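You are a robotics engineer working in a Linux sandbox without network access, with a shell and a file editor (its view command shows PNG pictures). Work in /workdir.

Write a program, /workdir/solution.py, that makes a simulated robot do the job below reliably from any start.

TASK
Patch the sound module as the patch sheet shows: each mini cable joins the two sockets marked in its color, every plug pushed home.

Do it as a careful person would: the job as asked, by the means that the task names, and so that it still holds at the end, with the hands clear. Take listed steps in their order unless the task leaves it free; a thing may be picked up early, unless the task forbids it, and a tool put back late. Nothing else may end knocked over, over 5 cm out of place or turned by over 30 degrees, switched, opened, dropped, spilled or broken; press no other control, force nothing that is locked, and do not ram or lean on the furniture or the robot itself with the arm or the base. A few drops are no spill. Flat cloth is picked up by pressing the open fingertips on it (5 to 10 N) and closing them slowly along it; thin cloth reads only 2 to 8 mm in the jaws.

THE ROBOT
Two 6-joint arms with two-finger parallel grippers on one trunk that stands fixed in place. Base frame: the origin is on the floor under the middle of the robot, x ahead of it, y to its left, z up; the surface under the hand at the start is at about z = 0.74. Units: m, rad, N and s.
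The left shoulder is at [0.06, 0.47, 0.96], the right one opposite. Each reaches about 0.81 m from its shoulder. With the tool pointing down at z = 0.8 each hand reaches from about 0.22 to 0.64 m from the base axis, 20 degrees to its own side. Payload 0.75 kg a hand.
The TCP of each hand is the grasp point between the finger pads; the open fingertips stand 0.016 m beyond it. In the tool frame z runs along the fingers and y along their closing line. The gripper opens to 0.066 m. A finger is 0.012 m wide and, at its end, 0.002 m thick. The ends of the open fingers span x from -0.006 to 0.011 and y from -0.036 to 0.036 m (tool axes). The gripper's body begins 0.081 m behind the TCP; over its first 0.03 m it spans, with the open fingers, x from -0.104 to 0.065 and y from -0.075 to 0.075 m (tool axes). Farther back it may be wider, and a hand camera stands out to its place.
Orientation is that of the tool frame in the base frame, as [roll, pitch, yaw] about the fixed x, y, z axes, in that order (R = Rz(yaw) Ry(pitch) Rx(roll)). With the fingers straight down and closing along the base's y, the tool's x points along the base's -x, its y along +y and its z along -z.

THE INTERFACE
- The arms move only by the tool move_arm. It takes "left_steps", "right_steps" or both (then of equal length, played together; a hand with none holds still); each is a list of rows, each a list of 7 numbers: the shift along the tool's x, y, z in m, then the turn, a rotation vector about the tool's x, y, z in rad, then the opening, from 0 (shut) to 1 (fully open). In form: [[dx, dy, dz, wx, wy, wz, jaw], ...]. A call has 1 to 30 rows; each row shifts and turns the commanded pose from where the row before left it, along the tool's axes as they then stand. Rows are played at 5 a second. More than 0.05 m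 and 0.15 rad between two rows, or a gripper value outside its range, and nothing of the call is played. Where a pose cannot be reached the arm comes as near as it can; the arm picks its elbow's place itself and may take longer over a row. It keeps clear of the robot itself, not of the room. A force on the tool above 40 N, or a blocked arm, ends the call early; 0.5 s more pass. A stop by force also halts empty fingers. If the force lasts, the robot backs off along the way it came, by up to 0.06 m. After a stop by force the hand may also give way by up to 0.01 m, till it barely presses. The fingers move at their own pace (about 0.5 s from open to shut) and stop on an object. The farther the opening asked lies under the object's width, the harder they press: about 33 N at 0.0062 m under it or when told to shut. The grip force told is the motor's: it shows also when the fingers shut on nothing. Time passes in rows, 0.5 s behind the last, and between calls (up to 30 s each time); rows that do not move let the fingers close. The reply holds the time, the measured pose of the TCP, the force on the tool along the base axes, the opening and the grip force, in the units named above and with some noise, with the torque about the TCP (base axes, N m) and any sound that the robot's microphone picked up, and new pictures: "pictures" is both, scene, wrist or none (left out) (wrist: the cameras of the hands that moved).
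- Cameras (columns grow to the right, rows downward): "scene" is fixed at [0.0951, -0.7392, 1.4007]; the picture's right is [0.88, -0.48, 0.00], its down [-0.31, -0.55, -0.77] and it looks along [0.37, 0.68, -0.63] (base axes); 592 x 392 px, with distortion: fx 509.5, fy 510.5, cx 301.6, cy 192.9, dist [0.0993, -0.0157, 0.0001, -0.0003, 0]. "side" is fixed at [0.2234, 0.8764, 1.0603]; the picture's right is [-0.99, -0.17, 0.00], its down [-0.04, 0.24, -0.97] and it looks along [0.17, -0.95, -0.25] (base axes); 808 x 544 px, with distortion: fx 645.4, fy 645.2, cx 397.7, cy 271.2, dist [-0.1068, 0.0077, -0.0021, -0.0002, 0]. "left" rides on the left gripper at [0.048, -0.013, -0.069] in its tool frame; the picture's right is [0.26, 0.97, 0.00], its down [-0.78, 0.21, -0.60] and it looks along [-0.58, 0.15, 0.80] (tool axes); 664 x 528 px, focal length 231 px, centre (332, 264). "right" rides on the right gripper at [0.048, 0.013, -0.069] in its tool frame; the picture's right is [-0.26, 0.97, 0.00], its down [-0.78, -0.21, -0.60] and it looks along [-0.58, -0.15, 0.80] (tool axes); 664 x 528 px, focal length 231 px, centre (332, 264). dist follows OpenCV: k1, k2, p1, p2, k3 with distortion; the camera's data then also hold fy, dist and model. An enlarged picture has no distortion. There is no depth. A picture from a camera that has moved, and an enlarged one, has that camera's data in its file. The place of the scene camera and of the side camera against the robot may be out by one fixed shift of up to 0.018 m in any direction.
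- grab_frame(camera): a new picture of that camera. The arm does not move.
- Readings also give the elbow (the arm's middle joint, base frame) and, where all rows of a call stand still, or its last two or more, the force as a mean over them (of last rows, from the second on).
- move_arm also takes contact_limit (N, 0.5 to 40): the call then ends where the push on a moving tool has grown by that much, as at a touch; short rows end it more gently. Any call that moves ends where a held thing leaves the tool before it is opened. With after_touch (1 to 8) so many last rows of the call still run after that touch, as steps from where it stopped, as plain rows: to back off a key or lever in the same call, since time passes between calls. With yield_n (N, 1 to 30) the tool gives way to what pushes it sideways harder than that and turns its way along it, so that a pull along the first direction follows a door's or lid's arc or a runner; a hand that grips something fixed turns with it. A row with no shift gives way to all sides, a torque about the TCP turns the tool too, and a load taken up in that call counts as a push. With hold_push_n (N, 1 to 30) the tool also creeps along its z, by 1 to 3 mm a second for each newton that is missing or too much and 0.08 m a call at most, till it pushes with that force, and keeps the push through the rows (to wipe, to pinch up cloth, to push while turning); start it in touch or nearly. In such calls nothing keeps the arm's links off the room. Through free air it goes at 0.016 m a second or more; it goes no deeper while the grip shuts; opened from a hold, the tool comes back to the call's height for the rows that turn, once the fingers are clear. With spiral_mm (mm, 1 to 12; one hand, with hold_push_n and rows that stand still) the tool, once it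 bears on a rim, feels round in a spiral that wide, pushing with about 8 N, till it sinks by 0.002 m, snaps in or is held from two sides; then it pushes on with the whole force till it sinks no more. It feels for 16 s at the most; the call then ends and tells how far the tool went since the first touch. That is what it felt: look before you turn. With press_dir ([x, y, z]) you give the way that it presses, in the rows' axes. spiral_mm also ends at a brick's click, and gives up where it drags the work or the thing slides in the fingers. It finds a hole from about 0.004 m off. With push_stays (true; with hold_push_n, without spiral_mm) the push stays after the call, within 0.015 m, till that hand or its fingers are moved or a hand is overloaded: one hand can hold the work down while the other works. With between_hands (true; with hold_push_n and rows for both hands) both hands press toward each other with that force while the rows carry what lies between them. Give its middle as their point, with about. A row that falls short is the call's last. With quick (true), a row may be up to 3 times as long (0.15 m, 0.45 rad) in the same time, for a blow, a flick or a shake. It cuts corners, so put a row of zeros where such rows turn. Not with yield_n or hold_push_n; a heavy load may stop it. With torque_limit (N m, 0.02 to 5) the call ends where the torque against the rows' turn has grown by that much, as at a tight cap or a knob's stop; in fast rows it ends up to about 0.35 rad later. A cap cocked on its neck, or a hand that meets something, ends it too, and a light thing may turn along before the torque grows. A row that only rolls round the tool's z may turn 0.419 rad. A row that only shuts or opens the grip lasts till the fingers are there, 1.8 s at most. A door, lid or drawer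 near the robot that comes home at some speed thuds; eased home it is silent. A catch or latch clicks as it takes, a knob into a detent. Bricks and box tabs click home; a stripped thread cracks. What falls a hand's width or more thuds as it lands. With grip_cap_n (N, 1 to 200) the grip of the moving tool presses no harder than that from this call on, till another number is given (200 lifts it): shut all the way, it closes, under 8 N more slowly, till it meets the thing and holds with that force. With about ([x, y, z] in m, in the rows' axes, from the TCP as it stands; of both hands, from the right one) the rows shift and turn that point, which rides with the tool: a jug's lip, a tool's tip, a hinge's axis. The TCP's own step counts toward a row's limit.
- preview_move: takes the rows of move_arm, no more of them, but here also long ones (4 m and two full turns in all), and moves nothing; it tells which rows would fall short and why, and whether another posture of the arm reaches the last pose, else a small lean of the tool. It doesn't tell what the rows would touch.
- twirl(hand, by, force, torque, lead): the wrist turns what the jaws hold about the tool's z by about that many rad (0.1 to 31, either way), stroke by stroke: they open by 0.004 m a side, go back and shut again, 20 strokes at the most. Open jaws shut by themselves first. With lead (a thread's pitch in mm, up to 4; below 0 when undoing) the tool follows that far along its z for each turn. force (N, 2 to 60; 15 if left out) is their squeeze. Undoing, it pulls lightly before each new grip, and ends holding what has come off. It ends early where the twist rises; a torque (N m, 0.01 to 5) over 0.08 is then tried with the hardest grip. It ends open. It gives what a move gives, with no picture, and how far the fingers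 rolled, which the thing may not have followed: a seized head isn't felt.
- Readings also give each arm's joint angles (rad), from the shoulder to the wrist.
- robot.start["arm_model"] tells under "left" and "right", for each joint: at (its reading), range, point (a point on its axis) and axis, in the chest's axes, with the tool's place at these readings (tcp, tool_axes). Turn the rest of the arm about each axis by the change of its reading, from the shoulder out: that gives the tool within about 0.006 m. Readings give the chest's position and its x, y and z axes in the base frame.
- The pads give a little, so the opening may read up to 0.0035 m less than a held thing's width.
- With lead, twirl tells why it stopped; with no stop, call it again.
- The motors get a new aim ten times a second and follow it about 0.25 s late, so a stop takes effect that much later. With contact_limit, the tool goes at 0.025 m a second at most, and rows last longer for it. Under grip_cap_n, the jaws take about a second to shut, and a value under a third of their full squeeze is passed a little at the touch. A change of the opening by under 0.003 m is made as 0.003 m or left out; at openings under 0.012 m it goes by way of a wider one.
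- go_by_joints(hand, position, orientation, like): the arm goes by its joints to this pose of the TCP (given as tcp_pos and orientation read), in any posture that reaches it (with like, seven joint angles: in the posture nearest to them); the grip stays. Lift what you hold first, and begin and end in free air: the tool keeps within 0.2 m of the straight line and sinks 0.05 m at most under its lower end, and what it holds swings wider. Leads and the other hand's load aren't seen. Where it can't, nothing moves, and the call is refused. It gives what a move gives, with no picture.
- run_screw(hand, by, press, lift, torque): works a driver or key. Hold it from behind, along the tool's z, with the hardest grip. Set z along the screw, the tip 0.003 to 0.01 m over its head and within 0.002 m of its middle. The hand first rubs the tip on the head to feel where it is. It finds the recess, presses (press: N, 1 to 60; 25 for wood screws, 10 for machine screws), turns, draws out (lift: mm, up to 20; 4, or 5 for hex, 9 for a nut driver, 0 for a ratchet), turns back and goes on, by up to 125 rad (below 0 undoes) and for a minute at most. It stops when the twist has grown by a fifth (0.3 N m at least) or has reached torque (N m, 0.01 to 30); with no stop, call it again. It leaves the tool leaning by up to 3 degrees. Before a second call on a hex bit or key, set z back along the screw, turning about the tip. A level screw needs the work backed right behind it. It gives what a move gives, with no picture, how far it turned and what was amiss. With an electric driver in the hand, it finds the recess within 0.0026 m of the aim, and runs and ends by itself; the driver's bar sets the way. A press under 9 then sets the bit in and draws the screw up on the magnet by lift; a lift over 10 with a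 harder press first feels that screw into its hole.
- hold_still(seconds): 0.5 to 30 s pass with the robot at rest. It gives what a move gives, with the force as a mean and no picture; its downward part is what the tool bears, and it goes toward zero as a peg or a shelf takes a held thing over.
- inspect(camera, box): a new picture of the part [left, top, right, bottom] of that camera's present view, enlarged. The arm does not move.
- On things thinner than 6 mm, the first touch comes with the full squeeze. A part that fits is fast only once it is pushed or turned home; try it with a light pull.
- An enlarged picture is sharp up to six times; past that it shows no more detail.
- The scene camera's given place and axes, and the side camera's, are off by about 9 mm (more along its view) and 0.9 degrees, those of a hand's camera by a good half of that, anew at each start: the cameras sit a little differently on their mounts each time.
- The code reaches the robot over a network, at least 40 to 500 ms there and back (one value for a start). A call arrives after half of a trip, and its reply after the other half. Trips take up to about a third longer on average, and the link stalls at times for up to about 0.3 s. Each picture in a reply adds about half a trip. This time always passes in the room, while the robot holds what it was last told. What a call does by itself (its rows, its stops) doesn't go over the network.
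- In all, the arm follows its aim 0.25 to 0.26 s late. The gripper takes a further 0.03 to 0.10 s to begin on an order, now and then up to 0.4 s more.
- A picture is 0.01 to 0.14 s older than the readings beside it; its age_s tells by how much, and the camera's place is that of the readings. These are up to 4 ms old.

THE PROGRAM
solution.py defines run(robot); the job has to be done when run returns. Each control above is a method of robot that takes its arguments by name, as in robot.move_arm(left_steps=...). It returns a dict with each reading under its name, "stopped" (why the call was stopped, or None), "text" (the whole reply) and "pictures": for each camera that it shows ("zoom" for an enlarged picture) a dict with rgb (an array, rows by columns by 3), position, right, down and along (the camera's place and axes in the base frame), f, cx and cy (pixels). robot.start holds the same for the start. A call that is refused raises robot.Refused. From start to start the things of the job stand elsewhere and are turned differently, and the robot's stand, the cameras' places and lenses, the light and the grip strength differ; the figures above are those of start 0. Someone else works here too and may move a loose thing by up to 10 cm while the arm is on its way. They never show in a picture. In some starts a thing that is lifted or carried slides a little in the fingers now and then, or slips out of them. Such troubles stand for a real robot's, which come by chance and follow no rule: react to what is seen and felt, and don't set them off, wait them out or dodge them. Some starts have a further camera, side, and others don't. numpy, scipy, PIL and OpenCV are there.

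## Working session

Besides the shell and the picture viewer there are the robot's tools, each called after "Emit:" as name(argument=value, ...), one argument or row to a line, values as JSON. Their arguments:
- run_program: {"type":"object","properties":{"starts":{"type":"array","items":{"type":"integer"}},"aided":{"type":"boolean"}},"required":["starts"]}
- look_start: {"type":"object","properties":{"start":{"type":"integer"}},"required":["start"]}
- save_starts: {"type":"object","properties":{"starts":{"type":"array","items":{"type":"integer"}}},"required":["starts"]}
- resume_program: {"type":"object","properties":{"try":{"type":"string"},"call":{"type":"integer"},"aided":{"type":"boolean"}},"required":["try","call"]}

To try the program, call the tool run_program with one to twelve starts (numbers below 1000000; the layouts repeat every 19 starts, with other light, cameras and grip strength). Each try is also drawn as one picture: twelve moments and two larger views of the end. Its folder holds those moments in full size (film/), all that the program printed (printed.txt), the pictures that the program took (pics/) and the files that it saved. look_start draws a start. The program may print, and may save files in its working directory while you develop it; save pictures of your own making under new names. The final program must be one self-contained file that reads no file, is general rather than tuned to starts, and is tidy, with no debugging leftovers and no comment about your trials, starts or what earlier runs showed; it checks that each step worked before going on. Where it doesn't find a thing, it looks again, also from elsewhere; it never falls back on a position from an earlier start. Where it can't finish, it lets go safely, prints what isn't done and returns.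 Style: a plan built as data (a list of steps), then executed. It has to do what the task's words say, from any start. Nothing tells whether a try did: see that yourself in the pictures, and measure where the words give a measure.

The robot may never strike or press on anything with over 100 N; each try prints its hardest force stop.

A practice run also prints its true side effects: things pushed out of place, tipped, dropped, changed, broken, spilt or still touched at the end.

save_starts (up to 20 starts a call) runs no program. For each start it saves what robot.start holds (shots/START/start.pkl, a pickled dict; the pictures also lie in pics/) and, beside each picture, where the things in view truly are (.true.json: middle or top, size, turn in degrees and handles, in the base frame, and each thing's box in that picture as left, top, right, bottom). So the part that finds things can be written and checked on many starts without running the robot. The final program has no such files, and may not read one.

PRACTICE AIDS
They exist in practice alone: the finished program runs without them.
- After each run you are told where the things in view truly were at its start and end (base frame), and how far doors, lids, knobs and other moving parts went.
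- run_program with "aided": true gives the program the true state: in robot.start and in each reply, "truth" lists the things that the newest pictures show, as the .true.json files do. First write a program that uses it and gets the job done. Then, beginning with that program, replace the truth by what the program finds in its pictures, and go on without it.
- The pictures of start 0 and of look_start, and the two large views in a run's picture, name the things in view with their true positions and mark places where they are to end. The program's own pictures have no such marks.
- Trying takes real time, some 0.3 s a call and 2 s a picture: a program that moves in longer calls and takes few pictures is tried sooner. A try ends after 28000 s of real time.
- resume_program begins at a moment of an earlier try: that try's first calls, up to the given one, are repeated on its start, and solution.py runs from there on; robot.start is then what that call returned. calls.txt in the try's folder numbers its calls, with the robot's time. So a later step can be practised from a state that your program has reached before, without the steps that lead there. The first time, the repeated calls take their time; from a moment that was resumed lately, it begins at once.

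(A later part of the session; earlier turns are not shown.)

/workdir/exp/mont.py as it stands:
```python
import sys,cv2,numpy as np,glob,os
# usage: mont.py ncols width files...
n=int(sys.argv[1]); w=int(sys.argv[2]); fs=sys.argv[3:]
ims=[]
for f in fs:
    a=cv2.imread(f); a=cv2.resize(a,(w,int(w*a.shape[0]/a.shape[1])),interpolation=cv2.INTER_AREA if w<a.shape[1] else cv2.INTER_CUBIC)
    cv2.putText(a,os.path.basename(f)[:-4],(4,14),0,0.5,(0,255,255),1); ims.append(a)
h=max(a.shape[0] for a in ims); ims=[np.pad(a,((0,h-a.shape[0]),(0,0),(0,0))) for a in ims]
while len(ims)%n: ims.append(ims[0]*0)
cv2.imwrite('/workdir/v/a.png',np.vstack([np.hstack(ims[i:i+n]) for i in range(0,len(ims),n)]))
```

```bash
cd /workdir && cat src_old/h_job.py dev/hook.py dev/d1.py exp/dv.py
```

```text
# -------------------------------------------------------------------- the job

class Hold:
    """A way to hold a cable's end.

    angle is that between the fingers and the pin, which leans toward the camera; the fingers
    meet the axis so far back from the pin's tip, and so deep along their own length.
    """

    def __init__(self, angle, back, depth, width):
        self.angle, self.back, self.width = angle, back, width
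        self.point = np.array([FINGER_MIDDLE, 0, FINGER_END - depth])

    def tool(self, plug, closing, angle=None, back=None):
        """Tool poses that hold the plug so, with the fingers closing nearest to the given directions."""
        axis = plug[:3, 2]
        angle = np.asarray(self.angle if angle is None else angle)[..., None]
        y = unit(closing - np.multiply.outer(closing @ axis, axis))
        z = axis * np.cos(angle) + np.cross(axis, y) * np.sin(angle)
        axes = np.stack(np.broadcast_arrays(np.cross(y, z), y, z), -1)
        return frame(axes, on_axis(plug, self.back if back is None else back) - axes @ self.point)

    def plug(self, angle=None, back=None):
        """The plug's frame in the tool frame."""
        return plug_frame(self.point, about(Y, self.angle if angle is None else angle)[:, 2],
                          self.back if back is None else back)


PICK = Hold(90 * DEG, PLUG_MIDDLE, 0.004, 0.011)
INSERT = Hold(48 * DEG, 0.033, 0.011, 0.011)
CORD = Hold(90 * DEG, 0.078, 0.010, 0.002)
NARROW, LEAN = 0.028, 21 * DEG


class Grip:
    """What a hand holds: a cable's colour, the hold, and the plug's frame in the tool frame."""

    def __init__(self, colour, hold, plug):
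        self.colour, self.hold, self.plug, self.width = colour, hold, plug, hold.width


def retracted(pose, distance):
    return pose @ shift(-distance * Z)


def travel(arm, joints):
    return abs(joints - arm.joints).max(-1)


def leaned(plug, arm, back):
    """The plug as if leaning sideways: a hand set to that passes its top bracket beside the cable."""
    outward = unit((plug[:3, 3] - arm.shoulder) * (1, 1, 0))
    return plug_frame(on_axis(plug, back), about(outward, LEAN * arm.side) @ plug[:3, 2], back)


def facing(plug):
    """A frame at the plug's middle with x along its pin and z toward the origin, as far as that goes."""
    middle, x = on_axis(plug, PLUG_MIDDLE), plug[:3, 2]
    y = unit(np.cross(x, middle))
    return frame(np.transpose([x, y, np.cross(x, y)]), middle)


def levelled(camera, board, slope=0.0):
    """A board's pose in the base frame, with the tilt error of the camera's pose taken out."""
    seen = camera @ board
    up = seen[:3, :3] @ (np.sin(slope), 0, np.cos(slope))
    return shift(camera[:3, 3]) @ frame(aligning(up, Z)) @ shift(-camera[:3, 3]) @ seen


class Job:
    def __init__(self, robot):
        self.world = World()
        self.rig = Rig(robot, self.world)
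        self.arms = self.rig.arms
        self.lying = {}

    # ---- finding things

    def view(self, arm, target, distance, pitch=0.0, heading=0.0):
        """Joints that point the hand at a target from a distance, near the wished pitch and heading."""
        turns, tilts, rolls, ways = combinations(np.arange(-90, 91, 15) * DEG, np.arange(-15, 46, 7.5) * DEG,
                                                 np.arange(-90, 91, 15) * DEG, distance * np.array([1, 1.2, 1.45]))
        poses = frame(attitude(heading + turns, pitch + tilts, rolls), target) @ shift(np.outer(-ways, Z) - 0.02 * X)
        wished = attitude(heading, pitch)
        costs = 3 * length(poses[:, :3, 2] - wished[:, 2]) + length(poses[:, :3, 0] - wished[:, 0]) + 2 * ways / distance
        return cheapest(arm, poses, lambda joints: costs + 3 * self.world.crowding(arm, joints, room=0.06), "a view")

    def home(self, arm):
        return arm.solve(frame(attitude(-0.5 * arm.side, 25 * DEG), (0.3, 0.24 * arm.side, 1.1)))[0]

    def find_module(self):
        """Find the panel from above, and see where each camera sits on its hand."""
        guess, panels, unseen = shift((0.43, 0, PANEL_Z)), [], list(self.arms)
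        for pitch, x in ((8, 0.32), (-5, 0.3), (25, 0.34), (15, 0.26)):
            self.rig.route({arm: arm.solve(frame(attitude(0, pitch * DEG), (x, 0.13 * arm.side, 1.1)))[0]
                            for arm in self.arms})
            for arm in self.arms:
                picture = self.rig.look(arm)
                picture.hidden[:] = 0
                mount = find_mount(picture, arm.mount, arm.opening) if arm in unseen else None
                if mount is not None:
                    arm.mount = mount
                    unseen.remove(arm)
                camera = arm.pose @ arm.mount
                panel = PANEL.find(picture, inverse(camera) @ guess, 0.17)
                if panel is not None:
                    panels.append(levelled(camera, panel))
            if len(panels) >= 2 and not unseen:
                break
        places = np.array([panel[:3, 3] for panel in panels])
        if unseen or not panels or np.ptp(places, axis=0).max() > 0.06:
            raise Trouble("the module was not seen clearly")
        turn = np.mean([rotation_vector(panel)[2] for panel in panels])
        self.world.panel = frame(about(Z, turn), [*places.mean(0)[:2], PANEL_Z])

    def read_sheet(self):
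        """Find the sheet behind the module and read which sockets each colour joins."""
        guess = frame(about(Y, -SHEET_SLOPE), self.world.panel[:3, 3] + (0.22, 0, 0.135))
        self.world.sheet = guess @ shift(0.04 * Z)
        for arm in sorted(self.arms, key=lambda arm: -arm.side * guess[1, 3]) * 2:
            other = self.rig.other(arm)
            self.rig.route({arm: self.view(arm, guess[:3, 3], 0.36, 60 * DEG), other: self.home(other)})
            picture = self.rig.look(arm, guess[:3, 3] - 0.02 * Z, 0.46)
            sheet = SHEET.find(picture, inverse(picture.pose) @ guess, 0.13)
            if sheet is None:
                continue
            guess = levelled(picture.pose, sheet, SHEET_SLOPE)
            guess[2, 3] = TABLE_Z - SHEET_FOOT * np.sin(SHEET_SLOPE)
            self.world.sheet = guess
            discs = picture.pixel(carry(sheet, SHEET.dots[:, None] + 0.004 * about(Z, np.arange(6))[..., 0]))
            if not (picture.shows(discs) & picture.clear(discs)).all():
                continue
            shares = {colour: sample(picture.likeness(colour), discs).mean(1) for colour in COLOURS}
            patch = {colour: [socket for socket, part in zip(SOCKETS, share) if part > 0.6]
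                     for colour, share in shares.items() if share.max() > 0.6}
            if patch and all(len(sockets) == 2 for sockets in patch.values()):
                return patch
        raise Trouble("the patch sheet could not be read")

    def plugs_in(self, picture, colour, plane, spread, swing, scales, slack):
        """Plugs of a colour in a picture, as frames in the base frame; plane is where to expect them."""
        likeness, plane = picture.likeness(colour), inverse(picture.pose) @ plane
        fits = [fit_plug(picture, likeness, plug, plane, slack)
                for plug in spot_plugs(picture, likeness, plane, spread, swing, scales)]
        return [picture.pose @ plug for plug, share in sorted(fits, key=lambda fit: -fit[1])
                if share > 0.58 and abs(carry(inverse(plane), on_axis(plug, PLUG_MIDDLE))[2]) < 0.06 + slack[0] / 3]

    def lying_plugs(self, picture, colour, place, spread):
        """Plugs of a colour that lie around a place, on the table or on the module."""
        plane = shift([*place[:2], TABLE_Z + 0.008])
        return self.plugs_in(picture, colour, plane, spread, np.pi, (1, 1.2), (0.015, 0.15))

    def search_places(self):
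        return [carry(self.world.panel, (x, y, TABLE_Z - PANEL_Z))
                for x, y in ((-0.03, 0.3), (-0.03, -0.3), (-0.14, 0.1), (-0.14, -0.1), (0.08, 0.27), (0.08, -0.27),
                             (-0.14, 0.4), (-0.14, -0.4), (0.03, 0))]

    def nearer_arm(self, place):
        return min(self.arms, key=lambda arm: length(place - arm.shoulder))

    def find_cables(self, colours):
        """Look at the table on both sides of the module and note where the plugs lie."""
        places = dict(zip(self.arms, self.search_places()))
        self.rig.route({arm: self.view(arm, place, 0.3, 5 * DEG) for arm, place in places.items()})
        for arm, place in places.items():
            picture = self.rig.look(arm, place, 0.42)
            for colour in colours:
                plugs = self.lying_plugs(picture, colour, place, 0.22)[:2]
                if plugs:
                    self.lying[colour] = np.mean([on_axis(plug, PLUG_MIDDLE) for plug in plugs], 0)

    # ---- picking a cable off the table

    def pick_options(self, picture, plug):
        """The best way to pick a lying plug, as (cost, arm, joints, angle, back)."""
        rolls, angles, backs = combinations(np.arange(-30, 31, 10) * DEG, np.arange(60, 121, 10) * DEG, (0.022, 0.027, 0.032))
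        across = unit(np.cross(Z, plug[:3, 2]))
        poses = PICK.tool(plug, about(plug[:3, 2], rolls) @ -across, angles, backs)
        along, aside = combinations(np.linspace(-0.009, 0.009, 13), np.r_[-0.017:-0.0065:0.001, 0.007:0.0175:0.001])
        under_fingers = on_axis(plug, backs[:, None] + along) + np.outer(aside, across) - 0.003 * Z
        cables = np.max([picture.likeness(colour) for colour in COLOURS], 0)
        clutter = (sample(cables, picture.pixel(carry(inverse(picture.pose), under_fingers))) > 0.6).mean(1)
        options = []
        for arm in self.arms:
            joints, margin = arm.solve(poses)
            margin = np.minimum(margin, arm.solve(retracted(poses, 0.08))[1])
            costs = (4 * rolls ** 2 + 2 * (angles - PICK.angle) ** 2 + 30 * abs(backs - PICK.back) + 15 * clutter
                     + self.world.crowding(arm, joints, NARROW) + (1 - margin / 0.25).clip(0) ** 2
                     + np.where(margin > 0, 0, np.inf) + length(plug[:3, 3] - arm.shoulder))
            best = costs.argmin()
            options.append((costs[best], arm, poses[best], angles[best], backs[best]))
        return min(options, key=lambda option: option[0])

    def search(self, colour):
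        """Look for the cable where it last lay, then around the module; returns a picture and its plugs."""
        for place in ([self.lying[colour]] if colour in self.lying else []) + self.search_places():
            arm = self.nearer_arm(place)
            other = self.rig.other(arm)
            arm.jaw = 1.0
            self.rig.route({arm: self.view(arm, place, 0.15), other: self.home(other)})
            picture = self.rig.look(arm, place, 0.24)
            plugs = self.lying_plugs(picture, colour, place, 0.15)[:2]
            if plugs:
                self.lying[colour] = np.mean([on_axis(plug, PLUG_MIDDLE) for plug in plugs], 0)
                return picture, plugs
        raise Trouble(f"the {colour} cable was not found")

    def pick(self, colour):
        """Pick the cable up by one of its plugs and lift it till the other one hangs free."""
        picture, plugs = self.search(colour)
        options = [(*self.pick_options(picture, plug), plug) for plug in plugs]
        cost, arm, pose, angle, back, plug = min(options, key=lambda option: option[0])
        if cost > 12:
            raise Trouble(f"no {colour} plug can be reached")
        other = self.rig.other(arm)
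        arm.jaw = 0.04 / FULL_OPENING
        self.rig.route({arm: arm.solve(retracted(pose, 0.07))[0], other: self.home(other)})
        closing = pose[:3, 1]
        for height in (0.022, 0, 0, 0, 0):
            picture = self.rig.look(arm, on_axis(plug, PLUG_MIDDLE), 0.1)
            plane = frame(about(Z, np.arctan2(plug[1, 2], plug[0, 2])), on_axis(plug, PLUG_MIDDLE))
            seen = self.plugs_in(picture, colour, plane, 0.02, 24 * DEG, (0.9, 1, 1.1), (0.01, 0.15))
            if not seen:
                raise Trouble(f"the {colour} plug is no longer where it lay")
            plug = min(seen, key=lambda seen: length(seen[:3, 3] - plug[:3, 3]))
            flat = plug_frame(on_axis(plug, back), unit(plug[:3, 2] * (1, 1, 0)), back)
            pose = PICK.tool(flat, closing, angle, back)
            miss = inverse(arm.pose) @ pose
            print('   pick', height, (miss[:3, 3] * 1e3).round(1), np.degrees(rotation_vector(miss)).round(1), arm.force)  # DEV
            if (abs(miss[:3, 3]) < (0.004, 0.005, 0.0017)).all():
                break
            arm.jaw = NARROW / FULL_OPENING
            self.rig.straight(arm, retracted(pose, height), pace=0.3)
        self.close_on(arm, colour, PICK, PICK.plug(angle, back))
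        self.rig.straight(arm, shift(0.06 * Z) @ arm.pose, pace=0.3)
        self.lift(arm)

    def close_on(self, arm, colour, hold, plug):
        self.rig.set_jaw(arm, 0)
        if not 0.5 * hold.width < arm.opening < hold.width + 0.003:
            missed = arm.opening
            self.rig.set_jaw(arm, NARROW)
            self.rig.straight(arm, retracted(arm.pose, 0.06))
            raise Trouble(f"the {arm.name} hand missed the {colour} cable (it shut to {1000 * missed:.0f} mm)")
        arm.grip = Grip(colour, hold, plug)

    def lift(self, arm):
        """Raise the held end, as nearly straight up as the arm can, till the cable hangs clear."""
        outward = unit((arm.pose[:3, 3] - arm.shoulder) * (1, 1, 0))
        pitches, reaches = combinations(np.arange(0, 81, 10) * DEG, np.arange(-0.15, 0.151, 0.03))
        poses = frame(about(np.cross(outward, Z), pitches) @ arm.pose[:3, :3],
                      arm.pose[:3, 3] * (1, 1, 0) + 1.2 * Z + np.outer(reaches, outward))
        costs = pitches + 15 * abs(reaches)
        self.rig.route({arm: cheapest(arm, poses, lambda joints: costs + self.world.crowding(arm, joints), "up")})

    # ---- taking the hanging end

    def presenting(self, arm):
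        """Joints that hold the cable's end high over the middle, and where its other plug will hang."""
        hanging = np.array([0.31, 0.02 * arm.side, 0.95])
        turns, pitches, rolls = combinations(np.arange(-100, -19, 10) * DEG * arm.side, np.arange(40, 101, 10) * DEG,
                                             np.arange(-165, 166, 15) * DEG)
        axes = attitude(turns, pitches, rolls)
        leaving = axes @ -arm.grip.plug[:3, 2]
        cable_end = hanging + np.outer(0.295 - 0.035 * leaving[:, 2], Z) - 0.045 * leaving * (1, 1, 0)
        poses = frame(axes, cable_end - axes @ on_axis(arm.grip.plug, PLUG_END))
        costs = 4 * (leaving[:, 2] - 0.15).clip(0) + abs(turns + 65 * DEG * arm.side) + abs(pitches - 70 * DEG)
        return cheapest(arm, poses, lambda joints: costs + 0.5 * travel(arm, joints), "the middle"), hanging

    def approach(self, arm, plug, hold, distance):
        """Joints that stand a distance short of holding a plug, on the arm's own side of it."""
        closing = np.cross(Z, unit((plug[:3, 3] - arm.shoulder) * (1, 1, 0)))
        turns = np.arange(-40, 41, 10) * DEG
        poses = retracted(hold.tool(leaned(plug, arm, hold.back), about(Z, turns) @ closing), distance)
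        return cheapest(arm, poses, lambda joints: abs(turns) + self.world.crowding(arm, joints), "the hanging plug")

    def take(self, arm, colour, hold, plug, spread):
        """Home in on a plug that hangs or stands about there, and shut the fingers on it."""
        closing = arm.pose[:3, 1]
        for distance in (0.05, 0.015, 0, 0, 0, 0, 0, 0):
            picture = self.rig.look(arm, on_axis(plug, PLUG_MIDDLE), 2 * spread + 0.06)
            plane = picture.pose @ facing(inverse(picture.pose) @ plug)
            scales = (0.64, 0.8, 1, 1.25, 1.55) if spread > 0.04 else (0.88, 1, 1.14)
            seen = self.plugs_in(picture, colour, plane, spread, 36 * DEG, scales, (spread, 0.2))
            if not seen:
                raise Trouble(f"the free {colour} plug was not seen")
            plug, spread = seen[0], 0.025
            pose = hold.tool(leaned(plug, arm, hold.back), closing)
            miss = inverse(arm.pose) @ pose
            offset = carry(miss, hold.point) - hold.point
            print('   take', distance, (offset * 1e3).round(1), np.degrees(rotation_vector(miss)).round(1), plug[:3, 2].round(2))  # DEV
            if length(offset * (1, 0.4, 1)) < 0.0022 and length(rotation_vector(miss)) < 4 * DEG:
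                break
            self.rig.straight(arm, retracted(pose, distance))
        else:
            if length(offset * (1, 0.4, 1)) > 0.005:
                raise Trouble(f"the free {colour} plug does not keep still")
        self.close_on(arm, colour, hold, inverse(arm.pose) @ leaned(plug, arm, hold.back))
        if hold is INSERT:
            self.see_grip(arm)

    def see_grip(self, arm):
        """Measure how the plug sits in the fingers."""
        picture = self.rig.look(arm, carry(arm.pose, on_axis(arm.grip.plug, 0.022)), 0.06)
        self.fit_grip(arm, picture)

    def fit_grip(self, arm, picture):
        tool, likeness = inverse(arm.mount), picture.likeness(arm.grip.colour)
        between = tool @ frame(about(X, np.pi / 2))
        fits = [fit_plug(picture, likeness, tool @ arm.grip.plug @ shift(slide * Z), between, (0.002, 0.2))
                for slide in (0, -0.006, 0.006)]
        plug, share = max(fits, key=lambda fit: fit[1])
        if share > 0.5:
            arm.grip.plug = arm.mount @ plug
        g = arm.grip.plug; print('   grip', round(share, 2), (g[:3, 3] * 1e3).round(1), np.degrees(np.arctan2(g[:2, 2], g[2, 2])).round(1))  # DEV
        return share > 0.5

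    def take_hanging(self, holder, hold):
        """Let the cable hang from one hand and take its free end with the other."""
        taker = self.rig.other(holder)
        goal, place = self.presenting(holder)
        plug = plug_frame(place, -Z, PLUG_MIDDLE)
        if taker.grip:
            self.rig.straight(holder, shift(0.04 * Z) @ retracted(holder.pose, 0.03))
            self.rig.route({holder: goal, taker: self.approach(taker, shift(0.04 * Z) @ plug, INSERT, 0.01)})
            taker.grip = None
            self.rig.set_jaw(taker, FULL_OPENING)
            self.rig.straight(taker, taker.links(self.approach(taker, plug, INSERT, 0.12))[0])
        else:
            taker.jaw = 1.0
            self.rig.route({holder: goal, taker: self.approach(taker, plug, INSERT, 0.12)}, floor=1.17)
        self.rig.wait(2)
        self.take(taker, holder.grip.colour, hold, plug, 0.07)

    # ---- plugging in

    def seat(self, arm, socket, held, plugs=()):
        """The best tool pose that has the held plug home in a socket, and its cost."""
        headings = np.arange(-110, 111, 5) * DEG
        upright = aligning(held[:3, 2], -Z) @ np.eye(3)
        axes = about(Z, headings - np.arctan2(upright[1, 2], upright[0, 2])) @ upright
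        poses = frame(axes, self.world.socket(socket) - PIN * Z - axes @ held[:3, 3])
        joints, margin = arm.solve(poses)
        margin = np.minimum(margin, arm.solve(shift(0.04 * Z) @ poses)[1])
        costs = (2 * self.world.crowding(arm, joints, 0.02, 0.025, plugs) + 3 * (1 - margin / 0.4).clip(0) ** 2
                 + 0.5 * (headings - joints[:, 0]) ** 2 + 0.3 * headings ** 2 + np.where(margin > 0, 0, np.inf))
        return poses[costs.argmin()], costs.min()

    def share_out(self, sockets):
        """The order of a cable's sockets and the hand for each, as a list of (socket, arm)."""
        plans = []
        for (first, second), hands in itertools.product(itertools.permutations(sockets), itertools.product(self.arms, repeat=2)):
            cost = (self.seat(hands[0], first, INSERT.plug())[1] + self.seat(hands[1], second, INSERT.plug(), [first])[1]
                    + 3 * (hands[0] is hands[1]) + 0.1 * (second[0] - first[0])
                    + 5 * (hands[0].side - hands[1].side) * np.sign(first[1] - second[1]) * ((hands[0].side - hands[1].side) * (first[1] - second[1]) > 0))
            plans.append((cost, [(first, hands[0]), (second, hands[1])]))
        return min(plans, key=lambda plan: plan[0])[1]

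    def waiting(self, arm, socket, busy, busy_postures):
        """Joints that hold the cable's second end ready, clear of the hand that plugs in the first."""
        pose = self.seat(arm, socket, INSERT.plug())[0]
        places = np.transpose(combinations(np.arange(-0.12, 0.031, 0.03), np.arange(-0.12, 0.121, 0.03), (0.12, 0.15, 0.18)))
        poses = shift(places) @ pose

        def costs(joints):
            gaps = np.min([gap_between((arm, busy), (joints, posture)) for posture in busy_postures], 0)
            span = length(poses[:, :3, 3] - busy.links(busy_postures[-1])[0][:3, 3])
            return (5 * length(places) + 100 * (0.06 - gaps).clip(0) + 100 * (span - 0.2).clip(0)
                    + self.world.crowding(arm, joints))
        return cheapest(arm, poses, costs, "a place to wait")

    def plug_in(self, arm, socket, next_socket=None):
        """Carry the held plug over its socket, push it home, let go and back away."""
        colour, other = arm.grip.colour, self.rig.other(arm)
        pose, cost = self.seat(arm, socket, arm.grip.plug)
        if cost == np.inf:
            raise Trouble(f"the {arm.name} hand cannot reach its socket")
        hover = arm.solve(shift(0.08 * Z - 0.06 * unit(pose[:3, 2] * (1, 1, 0))) @ pose)[0]
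        postures = [hover, arm.solve(pose)[0]]
        self.rig.route({arm: hover, other: self.waiting(other, next_socket, arm, postures) if other.grip else self.home(other)})
        self.line_up(arm, socket, pose)
        self.push_home(arm, socket)
        self.world.seated[socket], arm.grip = colour, None
        self.rig.set_jaw(arm, 0.024)
        self.rig.straight(arm, retracted(arm.pose, 0.09), pace=0.4)

    def line_up(self, arm, socket, pose):
        """By sight, bring the pin's tip just over the socket with the plug square to the panel."""
        dot, panel, spread = PANEL.dots[SOCKETS.index(socket)], self.world.panel, 0.04
        for height in (0.035, 0.012, 0.004, 0.004, 0.004, 0.004, 0.004, 0.004):
            target = (carry(panel, dot) + carry(arm.pose, arm.grip.plug[:3, 3])) / 2
            picture = self.rig.look(arm, target, 0.3 if spread > 0.02 else 0.13)
            seen = PANEL.find(picture, inverse(picture.pose) @ panel, spread)
            if seen is None:
                raise Trouble("the panel was not seen")
            if spread < 0.02:
                self.fit_grip(arm, picture)
            panel, spread = picture.pose @ seen, 0.015
            plug = arm.pose @ arm.grip.plug
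            offset = carry(inverse(panel), plug[:3, 3]) - dot
            turn = aligning(plug[:3, 2], -panel[:3, 2])
            print('   line', height, (offset * 1e3).round(1), np.degrees(rotation_vector(turn)).round(1), PANEL.last[1], round(PANEL.last[2], 2))  # DEV
            if length(offset[:2]) < 0.0012 and offset[2] < 0.008 and length(rotation_vector(turn)) < 2.5 * DEG:
                break
            way = self.world.panel[:3, :3] @ (height * Z - offset)
            self.rig.straight(arm, shift(plug[:3, 3] + way) @ frame(turn) @ shift(-plug[:3, 3]) @ arm.pose, pace=0.4)
            panel = shift(panel[:3, :3] @ (height * Z - offset) * -1 + way) @ panel
        self.panel_seen = panel

    def push_home(self, arm, socket):
        reply = self.rig.call(**{arm.name + "_steps": [[0.0] * 7] * 3}, hold_push_n=28, spiral_mm=4,
                              press_dir=arm.grip.plug[:3, 2].tolist())
        arm.lead = np.zeros(6)
        print('   push', [l for l in reply['text'].split('\n') if l.startswith(('heard', 'the '))], reply['stopped'][20:70], arm.force)  # DEV
        picture = self.rig.look(arm, carry(arm.pose, arm.grip.plug[:3, 3]), 0.11)
        self.fit_grip(arm, picture)
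        seen = PANEL.find(picture, inverse(picture.pose) @ self.panel_seen, 0.015)
        if seen is not None:
            print('   seated', ((carry(inverse(picture.pose @ seen) @ arm.pose, arm.grip.plug[:3, 3]) - PANEL.dots[SOCKETS.index(socket)]) * 1e3).round(1))  # DEV
        if "snap" not in reply["text"]:
            raise Trouble("no snap")

    def patch(self, colour, sockets):
        plan = self.share_out(sockets)
        print(colour, [(s, a.name) for s, a in plan])  # DEV
        self.pick(colour)
        picker = next(arm for arm in self.arms if arm.grip)
        self.take_hanging(picker, INSERT)
        self.take_hanging(self.rig.other(picker), INSERT)
        self.plug_in(plan[0][1], plan[0][0], plan[1][0])
        self.plug_in(plan[1][1], plan[1][0])


import pickle, traceback, time, sys, os
np.set_printoptions(precision=4, suppress=True, linewidth=190)
import builtins
def print(*a, **k):
    with open('out.txt', 'a') as f: builtins.print(*a, file=f, **k)
def hold_name(h): return [k for k, v in globals().items() if v is h and k.isupper()][0]
def snapshot(job):
    return dict(world=dict(vars(job.world)), job={k: v for k, v in vars(job).items() if isinstance(v, (dict, np.ndarray, list, set)) and k != 'arms'},
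                arms=[{k: (vars(v) | {'hold': hold_name(v.hold)} if k == 'grip' and v else v) for k, v in vars(a).items() if k != 'lens'} for a in job.arms])
class Spy:
    def __init__(s, robot, n=0, start=None):
        s.r, s.n, s.job, s.start, s.Refused, s.t = robot, n, None, start or robot.start, robot.Refused, 0
        pickle.dump(s.start, open('start.pkl', 'wb'))
    def __getattr__(s, name):
        def f(**kw):
            s.n += 1
            r = getattr(s.r, name)(**kw)
            if 'time' in r: s.t = r['time']
            if s.job:
                pickle.dump(dict(n=s.n, name=name, kw=kw, text=r['text'], truth=r.get('truth'), **snapshot(s.job)), open('log.pkl', 'ab'))
            if 'heard' in r['text'] and 'hold_push_n' not in kw: print('   HEARD', s.n, r['text'][r['text'].index('heard'):][:40].split('\n')[0])
            return r
        return f
def traced(job, spy, names):
    for name in names:
        def wrap(f, name=name):
            def g(*a, **k):
                print(f'[{spy.n} t={spy.t:.0f}] {name}', *[getattr(x, 'name', x) for x in a if isinstance(x, (str, tuple, Arm))])
                return f(*a, **k)
            return g
        if hasattr(job, name): setattr(job, name, wrap(getattr(job, name)))
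STEPS = ['pick', 'take_hanging', 'plug_in', 'unplug', 'hand_over']
def fresh(robot):
    spy = Spy(robot); job = spy.job = Job(spy); traced(job, spy, STEPS)
    return job
def resumed(robot, run, n):
    d = '/workdir/runs/' + run + '/'
    spy = Spy(robot, n, pickle.load(open(d + 'start.pkl', 'rb'))); job = spy.job = Job(spy); traced(job, spy, STEPS)
    f = open(d + 'log.pkl', 'rb'); out = open('log.pkl', 'ab')
    while True:
        try: e = pickle.load(f)
        except EOFError: break
        if e['n'] > n: break
        pickle.dump(e, out)
    out.close()
    vars(job.world).update(e['world']); vars(job).update(e['job'])
    for a, v in zip(job.arms, e['arms']):
        vars(a).update(v)
        if a.grip:
            g = Grip.__new__(Grip); vars(g).update(a.grip); g.hold = globals()[g.hold]; a.grip = g
        if 'left_tcp_pos' in robot.start: a.read(robot.start)
    return job
def tb(): print(''.join(traceback.format_exception(sys.exc_info()[1], limit=-2))[-600:])
def run(robot):
    job = fresh(robot)
    try:
        job.find_module(); patch = job.wiring = job.read_sheet(); job.find_cables(patch)
        for c in patch: job.patch(c, patch[c])
    except Exception: tb()
import sys; sys.path.insert(0,'/workdir/exp')
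from core import *; import json,glob,pickle,time
np.set_printoptions(precision=4, suppress=True, linewidth=170)
def data(f):
    d=json.load(open(f[:-4]+'.json')); d['rgb']=cv2.imread(f)[:,:,::-1].copy(); return d
def load(f): return Picture(data(f))
def pics(run): return [f for f in sorted(glob.glob(f'/workdir/runs/{run}/pics/*.png')) if '/000_' not in f]
def dots(im,U,col=(0,255,0),r=1):
    for u in np.reshape(U,(-1,2)):
        if abs(u).max()<3000: cv2.circle(im,tuple(np.round(u*8).astype(int)),int(8*r),col,-1,cv2.LINE_AA,3)
def mont(ims,n,w,name='a'):
    ims=[cv2.resize(a,(w,int(w*a.shape[0]/a.shape[1])),interpolation=cv2.INTER_AREA if w<a.shape[1] else cv2.INTER_CUBIC) for a in ims]
    h=max(a.shape[0] for a in ims); ims=[np.pad(a,((0,h-a.shape[0]),(0,0),(0,0))) for a in ims]
    while len(ims)%n: ims.append(ims[0]*0)
    cv2.imwrite(f'/workdir/v/{name}.png',np.vstack([np.hstack(ims[i:i+n]) for i in range(0,len(ims),n)]))
def text(im,t,y=18,s=0.7): cv2.putText(im,str(t),(4,y),0,s,(0,0,0),4); cv2.putText(im,str(t),(4,y),0,s,(0,255,255),1)
def log(run):
    out=[]; f=open(f'/workdir/runs/{run}/log.pkl','rb')
    while True:
        try: out.append(pickle.load(f))
        except EOFError: return {e['n']:e for e in out}
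def drawplug(im,p,plug,col=(0,255,0),r=1.5):
    dots(im,p.pixel(plug_outline(plug)[0]),col,r); dots(im,p.pixel(plug[:3,3]),(255,255,0),2)
class O: pass
def shots(run):
    """(n, entry, file) for each picture call of a run"""
    L=log(run); own=[e for n,e in sorted(L.items()) if e['name'] in('inspect','grab_frame')]; F=pics(run)
    return [(e['n'],e,f) for e,f in zip(own[::-1],F[::-1])][::-1]
def seen(e,f):
    a=O(); vars(a).update([a for a in e['arms'] if a['name']==e['kw']['camera']][0]); p=load(f); p.pose=a.pose@a.mount
    if a.grip: g=O(); vars(g).update(a.grip); a.grip=g
    for sign in [-a.side] if a.grip else [-1,1]: p.hide(carry(inverse(a.mount),finger_corners(a.opening,sign)))
    return a,p
def ang(g): return np.degrees(np.arctan2(g[:2,2],g[2,2])).round(1)
def shots(run):
    L=log(run); own=[e for n,e in sorted(L.items()) if e['name'] in('inspect','grab_frame')]; F=[f for f in pics(run)]
    return [(e['n'],e,f) for e,f in zip(own[::-1],F[::-1])][::-1]
```

View /workdir/start0/pics/000_scene.png

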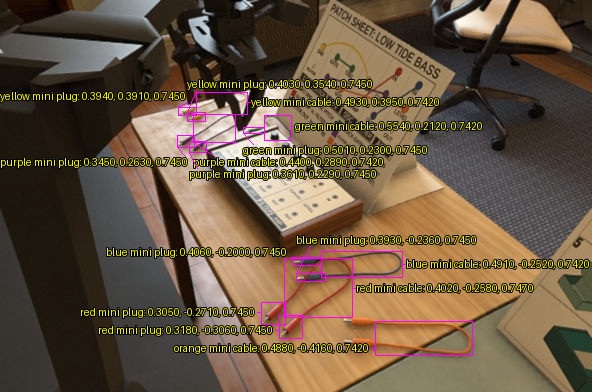

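```bash
cd /workdir && cat dev/k.py && ls runs && cat runs/020_start2/out.txt && cat exp/lay.py exp/t7.py
```

```text
def jac(a, q):
    T = a.links(q)[0]; U = a.links(q + 1e-6 * np.eye(6))[0]
    return np.c_[U[:, :3, 3] - T[:3, 3], rotation_vector(U @ inverse(T))].T / 1e-6
def run(robot):
    job = fresh(robot); rig = job.rig; out = []
    K0 = np.array([80, 120, 200, 25, 50, 25.])
    try:
        job.find_module()
        for arm, sock in zip(job.arms, [(1, 0), (1, 4)]):
            other = rig.other(arm); arm.jaw = 0.0
            pose = shift(job.world.panel[:3, :3] @ (-0.018, 0.0, 0)) @ job.seat(arm, sock, INSERT.plug())[0]
            rig.route({arm: arm.solve(shift(0.06 * Z - 0.06 * unit(pose[:3, 2] * (1, 1, 0))) @ pose)[0], other: job.home(other)})
            panel, spread = job.world.panel, 0.04
            tip = np.array([0.008, 0, 0.016])
            for h in (0.02, 0.002, 0.0):
                p = rig.look(arm, carry(arm.pose, tip) - 0.02 * Z, 0.3 if spread > 0.02 else 0.2)
                panel, spread = p.pose @ PANEL.find(p, inverse(p.pose) @ panel, spread), 0.015
                now = carry(inverse(panel), carry(arm.pose, tip))
                want = PANEL.dots[SOCKETS.index(sock)] + (-0.018, 0, h)
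                rig.straight(arm, shift(panel[:3, :3] @ (want - now)) @ arm.pose, 0.4)
            q0 = arm.joints.copy(); cmd = q0 + arm.lead; J = jac(arm, q0)
            for f in (0, 3, 6, 10, 15, 22, 10, 0):
                goal = q0 + arm.lead + J.T @ [0, 0, -f, 0, 0, 0] / K0
                rows = arm.steps(np.array([cmd, (cmd + goal) / 2, goal, goal, goal, goal])); cmd = goal
                r = rig.call(**{arm.name + '_steps': [[*x, 0] for x in rows.tolist()]})
                p = rig.look(arm, carry(arm.pose, tip), 0.2)
                seen = PANEL.find(p, inverse(p.pose) @ panel, 0.015)
                true = None if seen is None else inverse(arm.mount @ seen)
                if seen is not None: panel = p.pose @ seen
                out.append(dict(h=arm.name, f=f, cmd=cmd, q=arm.joints, q0=q0, w=np.r_[r.get(arm.name + '_mean force', arm.force), r[arm.name + '_moment']], true=true, stopped=r['stopped'], P=job.world.panel))
                pickle.dump(out, open('k.pkl', 'wb'))
                if r['stopped']: break
            rig.straight(arm, shift(0.08 * Z) @ arm.pose)
    except Exception: tb()
002_start10
003_start0
004_start0
005_start0
006_start0
007_start0
008_start1
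008_start2
009_start0
010_start0
011_start0
011_start1
011_start2
011_start3
011_start4
011_start5
011_start6
011_start7
011_start8
011_start9
012_start0
013_start0
014_start0
015_start0
016_start0
017_start0
018_start0
019_start0
020_start0
020_start1
020_start2
021_start0
021_start1
021_start2
022_start0
022_start1
022_start9
yellow [((1, 0), 'left'), ((1, 3), 'right')]
[8 t=10] pick yellow
[18 t=34] take_hanging left
   take 0.05 [ 56.8 -38.4 102.3] [ 2.5 10.  -3.3] [ 0.02 -0.17 -0.99]
   take 0.015 [-0.8 10.3 29.7] [-3.3  3.1  3.7] [-0.09 -0.2  -0.98]
   take 0 [-22.6   3.3  28.8] [-0.2 -6.4  0.5] [-0.05 -0.11 -0.99]
   take 0 [-1.9 11.2 -8.3] [-1.3 -0.8  1.9] [-0.09 -0.1  -0.99]
   take 0 [-13.6   4.5   6.5] [-1.2 -5.2  0.2] [-0.07 -0.01 -1.  ]
   take 0 [-0.3  1.5  1. ] [-0.5  0.1 -0.3] [-0.07 -0.01 -1.  ]
   grip 0.81 [29.3 -0.2 25.3] [51.5  1. ]
[33 t=54] take_hanging right
   take 0.05 [  4.7  14.8 130. ] [-8.  -1.   8.8] [ 0.2   0.07 -0.98]
   take 0.015 [ 1.1  1.8 37.7] [0.4 1.6 0.1] [ 0.18  0.1  -0.98]
   take 0 [ 0.7  0.3 15.6] [-0.2 -0.5  0.3] [ 0.19  0.09 -0.98]
   take 0 [-0.5  0.5 -0.3] [ 0.2  0.2 -0.4] [ 0.18  0.1  -0.98]
   grip 0.81 [32.6 -3.6 25.1] [ 53.  -13.2]
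[47 t=76] plug_in left (1, 0) (1, 3)
   line 0.035 [-27.   -4.6  95.8] [ 2.8 -1.1 -0. ] 111 0.83
   grip 0.78 [32.2 -3.1 26.1] [ 51.8 -11.3]
   line 0.012 [ 2.4 -0.6 31.4] [-0.6  1.5  0.1] 76 0.84
   grip 0.81 [31.5 -2.9 27.4] [ 49.4 -10.3]
   line 0.004 [ 0.7 -0.2  9.6] [0.3 2.3 0.1] 94 0.85
   grip 0.79 [32.  -3.  26.4] [ 51.2 -10.8]
   line 0.004 [-0.7 -0.3  3.2] [-0.6 -2.1 -0.1] 95 0.8
   push ["left joints allow a turn about the tool's z of: [5.411, -0.698]", 'the left tool went since the first touch: [0.0023, 0.0012, -0.0134]', 'heard: snap', 'stopped in row 3 (left hand): it sank and bears again, or is held from two sides; the commanded pose is now the measured one'] stopped in row 3 (left hand): it sank and bears again, or is held from two sides; the commanded pose is now the measured one [-7.   4.1  5.8]
   grip 0.77 [31.7 -1.  19.2] [52.8 -5.1]
   seated [ -0.    0.2 -13.8]
[59 t=99] plug_in right (1, 3)
Traceback (most recent call last):
  File "solution.py", line 1128, in plug_in
    self.line_up(arm, socket, pose)
    ~~~~~~~~~~~~^^^^^^^^^^^^^^^^^^^
  File "solution.py", line 1142, in line_up
    raise Trouble("the panel was not seen")
<run_path>.Trouble: the panel was not seen

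from dv import *
out={}
for s in range(19):
    st=pickle.load(open(f'/workdir/shots/{s}/start.pkl','rb')); P=[]; S=[]
    for h,d in st['pictures'].items():
        p=Picture(d); b=PANEL.find(p,inverse(p.pose)@shift((0.43,0,PANEL_Z)),0.17)
        if b is not None: P.append(levelled(p.pose,b))
    m=np.median([p[:3,3] for p in P],0); yaw=np.median([rotation_vector(p)[2] for p in P]); panel=frame(about(Z,yaw),[*m[:2],PANEL_Z])
    for h,d in st['pictures'].items():
        p=Picture(d); g=frame(about(Y,-SHEET_SLOPE),panel[:3,3]+(0.22,0,0.135)); b=SHEET.find(p,inverse(p.pose)@g,0.13)
        if b is not None: S.append(levelled(p.pose,b,SHEET_SLOPE)[:3,3])
    sheet=frame(about(Y,-SHEET_SLOPE),[*(np.median(S,0)[:2] if S else m[:2]+(0.22,0)),0.918])
    plugs={}
    for f in glob.glob(f'/workdir/shots/{s}/pics/*.true.json'):
        t=json.load(open(f))
        for x in (t if isinstance(t,list) else t['things']):
            if x['name'].endswith('plug'): plugs.setdefault(x['name'].split()[0],{})[tuple(x['centre'])]=x['yaw']
    out[s]=dict(panel=panel,sheet=sheet,plugs=plugs)
    arms=[Arm(h,st) for h in HANDS]; w=World(); w.panel=panel
    d=lambda i,k: round(float(length((w.socket(k)-arms[i].shoulder)[:2])),3)
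    print(s,len(P),m[:2].round(3),round(np.degrees(yaw)),len(S),(sheet[:2,3]-m[:2]).round(2),'R(1,2)',d(1,(1,2)),'R(1,3)',d(1,(1,3)),'L(0,4)',d(0,(0,4)),'L(0,3)',d(0,(0,3)),'L(1,1)',d(0,(1,1)),'R(1,5)',d(1,(1,5)),[len(v) for v in plugs.values()])
pickle.dump(out,open('lay.pkl','wb'))
from dv import *
np.set_printoptions(precision=1, suppress=True, linewidth=200)
def jac(a, q):
    T = a.links(q)[0]; U = a.links(q + 1e-6 * np.eye(6))[0]
    return np.c_[U[:, :3, 3] - T[:3, 3], rotation_vector(U @ inverse(T))].T / 1e-6
R=[]
for s in (0,1,9):
    st=pickle.load(open(f'/workdir/runs/022_start{s}/start.pkl','rb')); O_=pickle.load(open(f'/workdir/runs/022_start{s}/k.pkl','rb'))
    for o in O_:
        a=Arm(o['h'],st); T=a.links(o['q'])[0]; tr=o['P']@o['true'] if o['true'] is not None else None
        if o['f']==0 and (not R or R[-1][0]!=(s,o['h'])): T0,tr0=T,tr; print(s,o['h'],'q',o['q0'].round(2).tolist(), 'true-read rot(tool)',np.degrees(rotation_vector(inverse(T)@tr)))
        h=unit(T0[:3,2]*(1,1,0)); H=np.array([h,np.cross(Z,h),Z]); tau=jac(a,o['q']).T@o['w']
        R.append(((s,o['h']),o['cmd']-o['q'],tau,o['stopped']))
        print(' ',o['f'],'F',H@o['w'][:3],'read',H@(T[:3,3]-T0[:3,3])*1e3,np.degrees(H@rotation_vector(T@inverse(T0))),'true',*((H@(tr[:3,3]-tr0[:3,3])*1e3,np.degrees(H@rotation_vector(tr@inverse(tr0)))) if tr is not None else ()),'dq',((o['cmd']-o['q'])*1e3).round().astype(int),'tau',tau,'STOP' if o['stopped'] else '')
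```

```bash
cd /workdir && ls runs/020_start2/pics runs/020_start2/film | head -80; cat runs/020_start2/calls.txt | cut -c1-150 | head -70
```

```text
runs/020_start2/film:
00_0s.png
01_6s.png
02_20s.png
03_27s.png
04_42s.png
05_48s.png
06_63s.png
07_69s.png
08_82s.png
09_88s.png
10_103s.png
11_104s.png

runs/020_start2/pics:
000_left.json
000_left.png
000_right.json
000_right.png
000_scene.json
000_scene.png
000_side.json
000_side.png
002_left.json
002_left.png
003_right.json
003_right.png
006_zoom.json
006_zoom.png
008_zoom.json
008_zoom.png
009_zoom.json
009_zoom.png
013_zoom.json
013_zoom.png
015_zoom.json
015_zoom.png
017_zoom.json
017_zoom.png
027_zoom.json
027_zoom.png
029_zoom.json
029_zoom.png
031_zoom.json
031_zoom.png
034_zoom.json
034_zoom.png
036_zoom.json
036_zoom.png
038_zoom.json
038_zoom.png
041_zoom.json
041_zoom.png
049_zoom.json
049_zoom.png
051_zoom.json
051_zoom.png
053_zoom.json
053_zoom.png
056_zoom.json
056_zoom.png
058_zoom.json
058_zoom.png
061_zoom.json
061_zoom.png
063_zoom.json
063_zoom.png
065_zoom.json
065_zoom.png
068_zoom.json
068_zoom.png
071_zoom.json
071_zoom.png
076_zoom.json
076_zoom.png
1 1.4 s move_arm
2 1.7 s grab_frame
3 2.6 s grab_frame
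4 5.9 s move_arm
5 6.2 s inspect
6 9.6 s move_arm
7 10.0 s inspect
8 14.4 s inspect
9 20.2 s move_arm
10 20.6 s inspect
11 22.6 s move_arm
12 22.9 s inspect
13 24.5 s move_arm
14 24.9 s inspect
15 26.6 s move_arm
16 27.9 s move_arm
17 29.9 s move_arm
18 34.2 s move_arm
19 39.1 s move_arm
20 41.9 s hold_still
21 42.2 s inspect
22 44.1 s move_arm
23 44.4 s inspect
24 46.0 s move_arm
25 46.3 s inspect
26 47.8 s move_arm
27 48.1 s inspect
28 49.5 s move_arm
29 49.9 s inspect
30 51.5 s move_arm
31 51.8 s inspect
32 53.9 s move_arm
33 54.3 s inspect
34 56.2 s move_arm
35 62.8 s move_arm
36 64.2 s move_arm
37 65.8 s move_arm
38 68.7 s hold_still
39 69.0 s inspect
40 71.0 s move_arm
41 71.3 s inspect
42 72.7 s move_arm
43 73.0 s inspect
44 74.5 s move_arm
45 74.8 s inspect
46 76.5 s move_arm
47 76.9 s inspect
48 82.5 s move_arm
49 82.8 s inspect
50 84.8 s move_arm
51 85.1 s inspect
52 86.7 s move_arm
53 87.0 s inspect
54 88.4 s move_arm
55 88.7 s inspect
56 95.4 s move_arm
57 95.7 s inspect
58 97.3 s move_arm
59 99.3 s move_arm
60 103.0 s move_arm
61 103.4 s inspect
```

```bash
cd /workdir && python3 exp/mont.py 2 700 runs/020_start2/pics/006_zoom.png runs/020_start2/pics/076_zoom.png runs/020_start2/film/10_103s.png runs/020_start2/pics/068_zoom.png
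```

```text
(no output)
```

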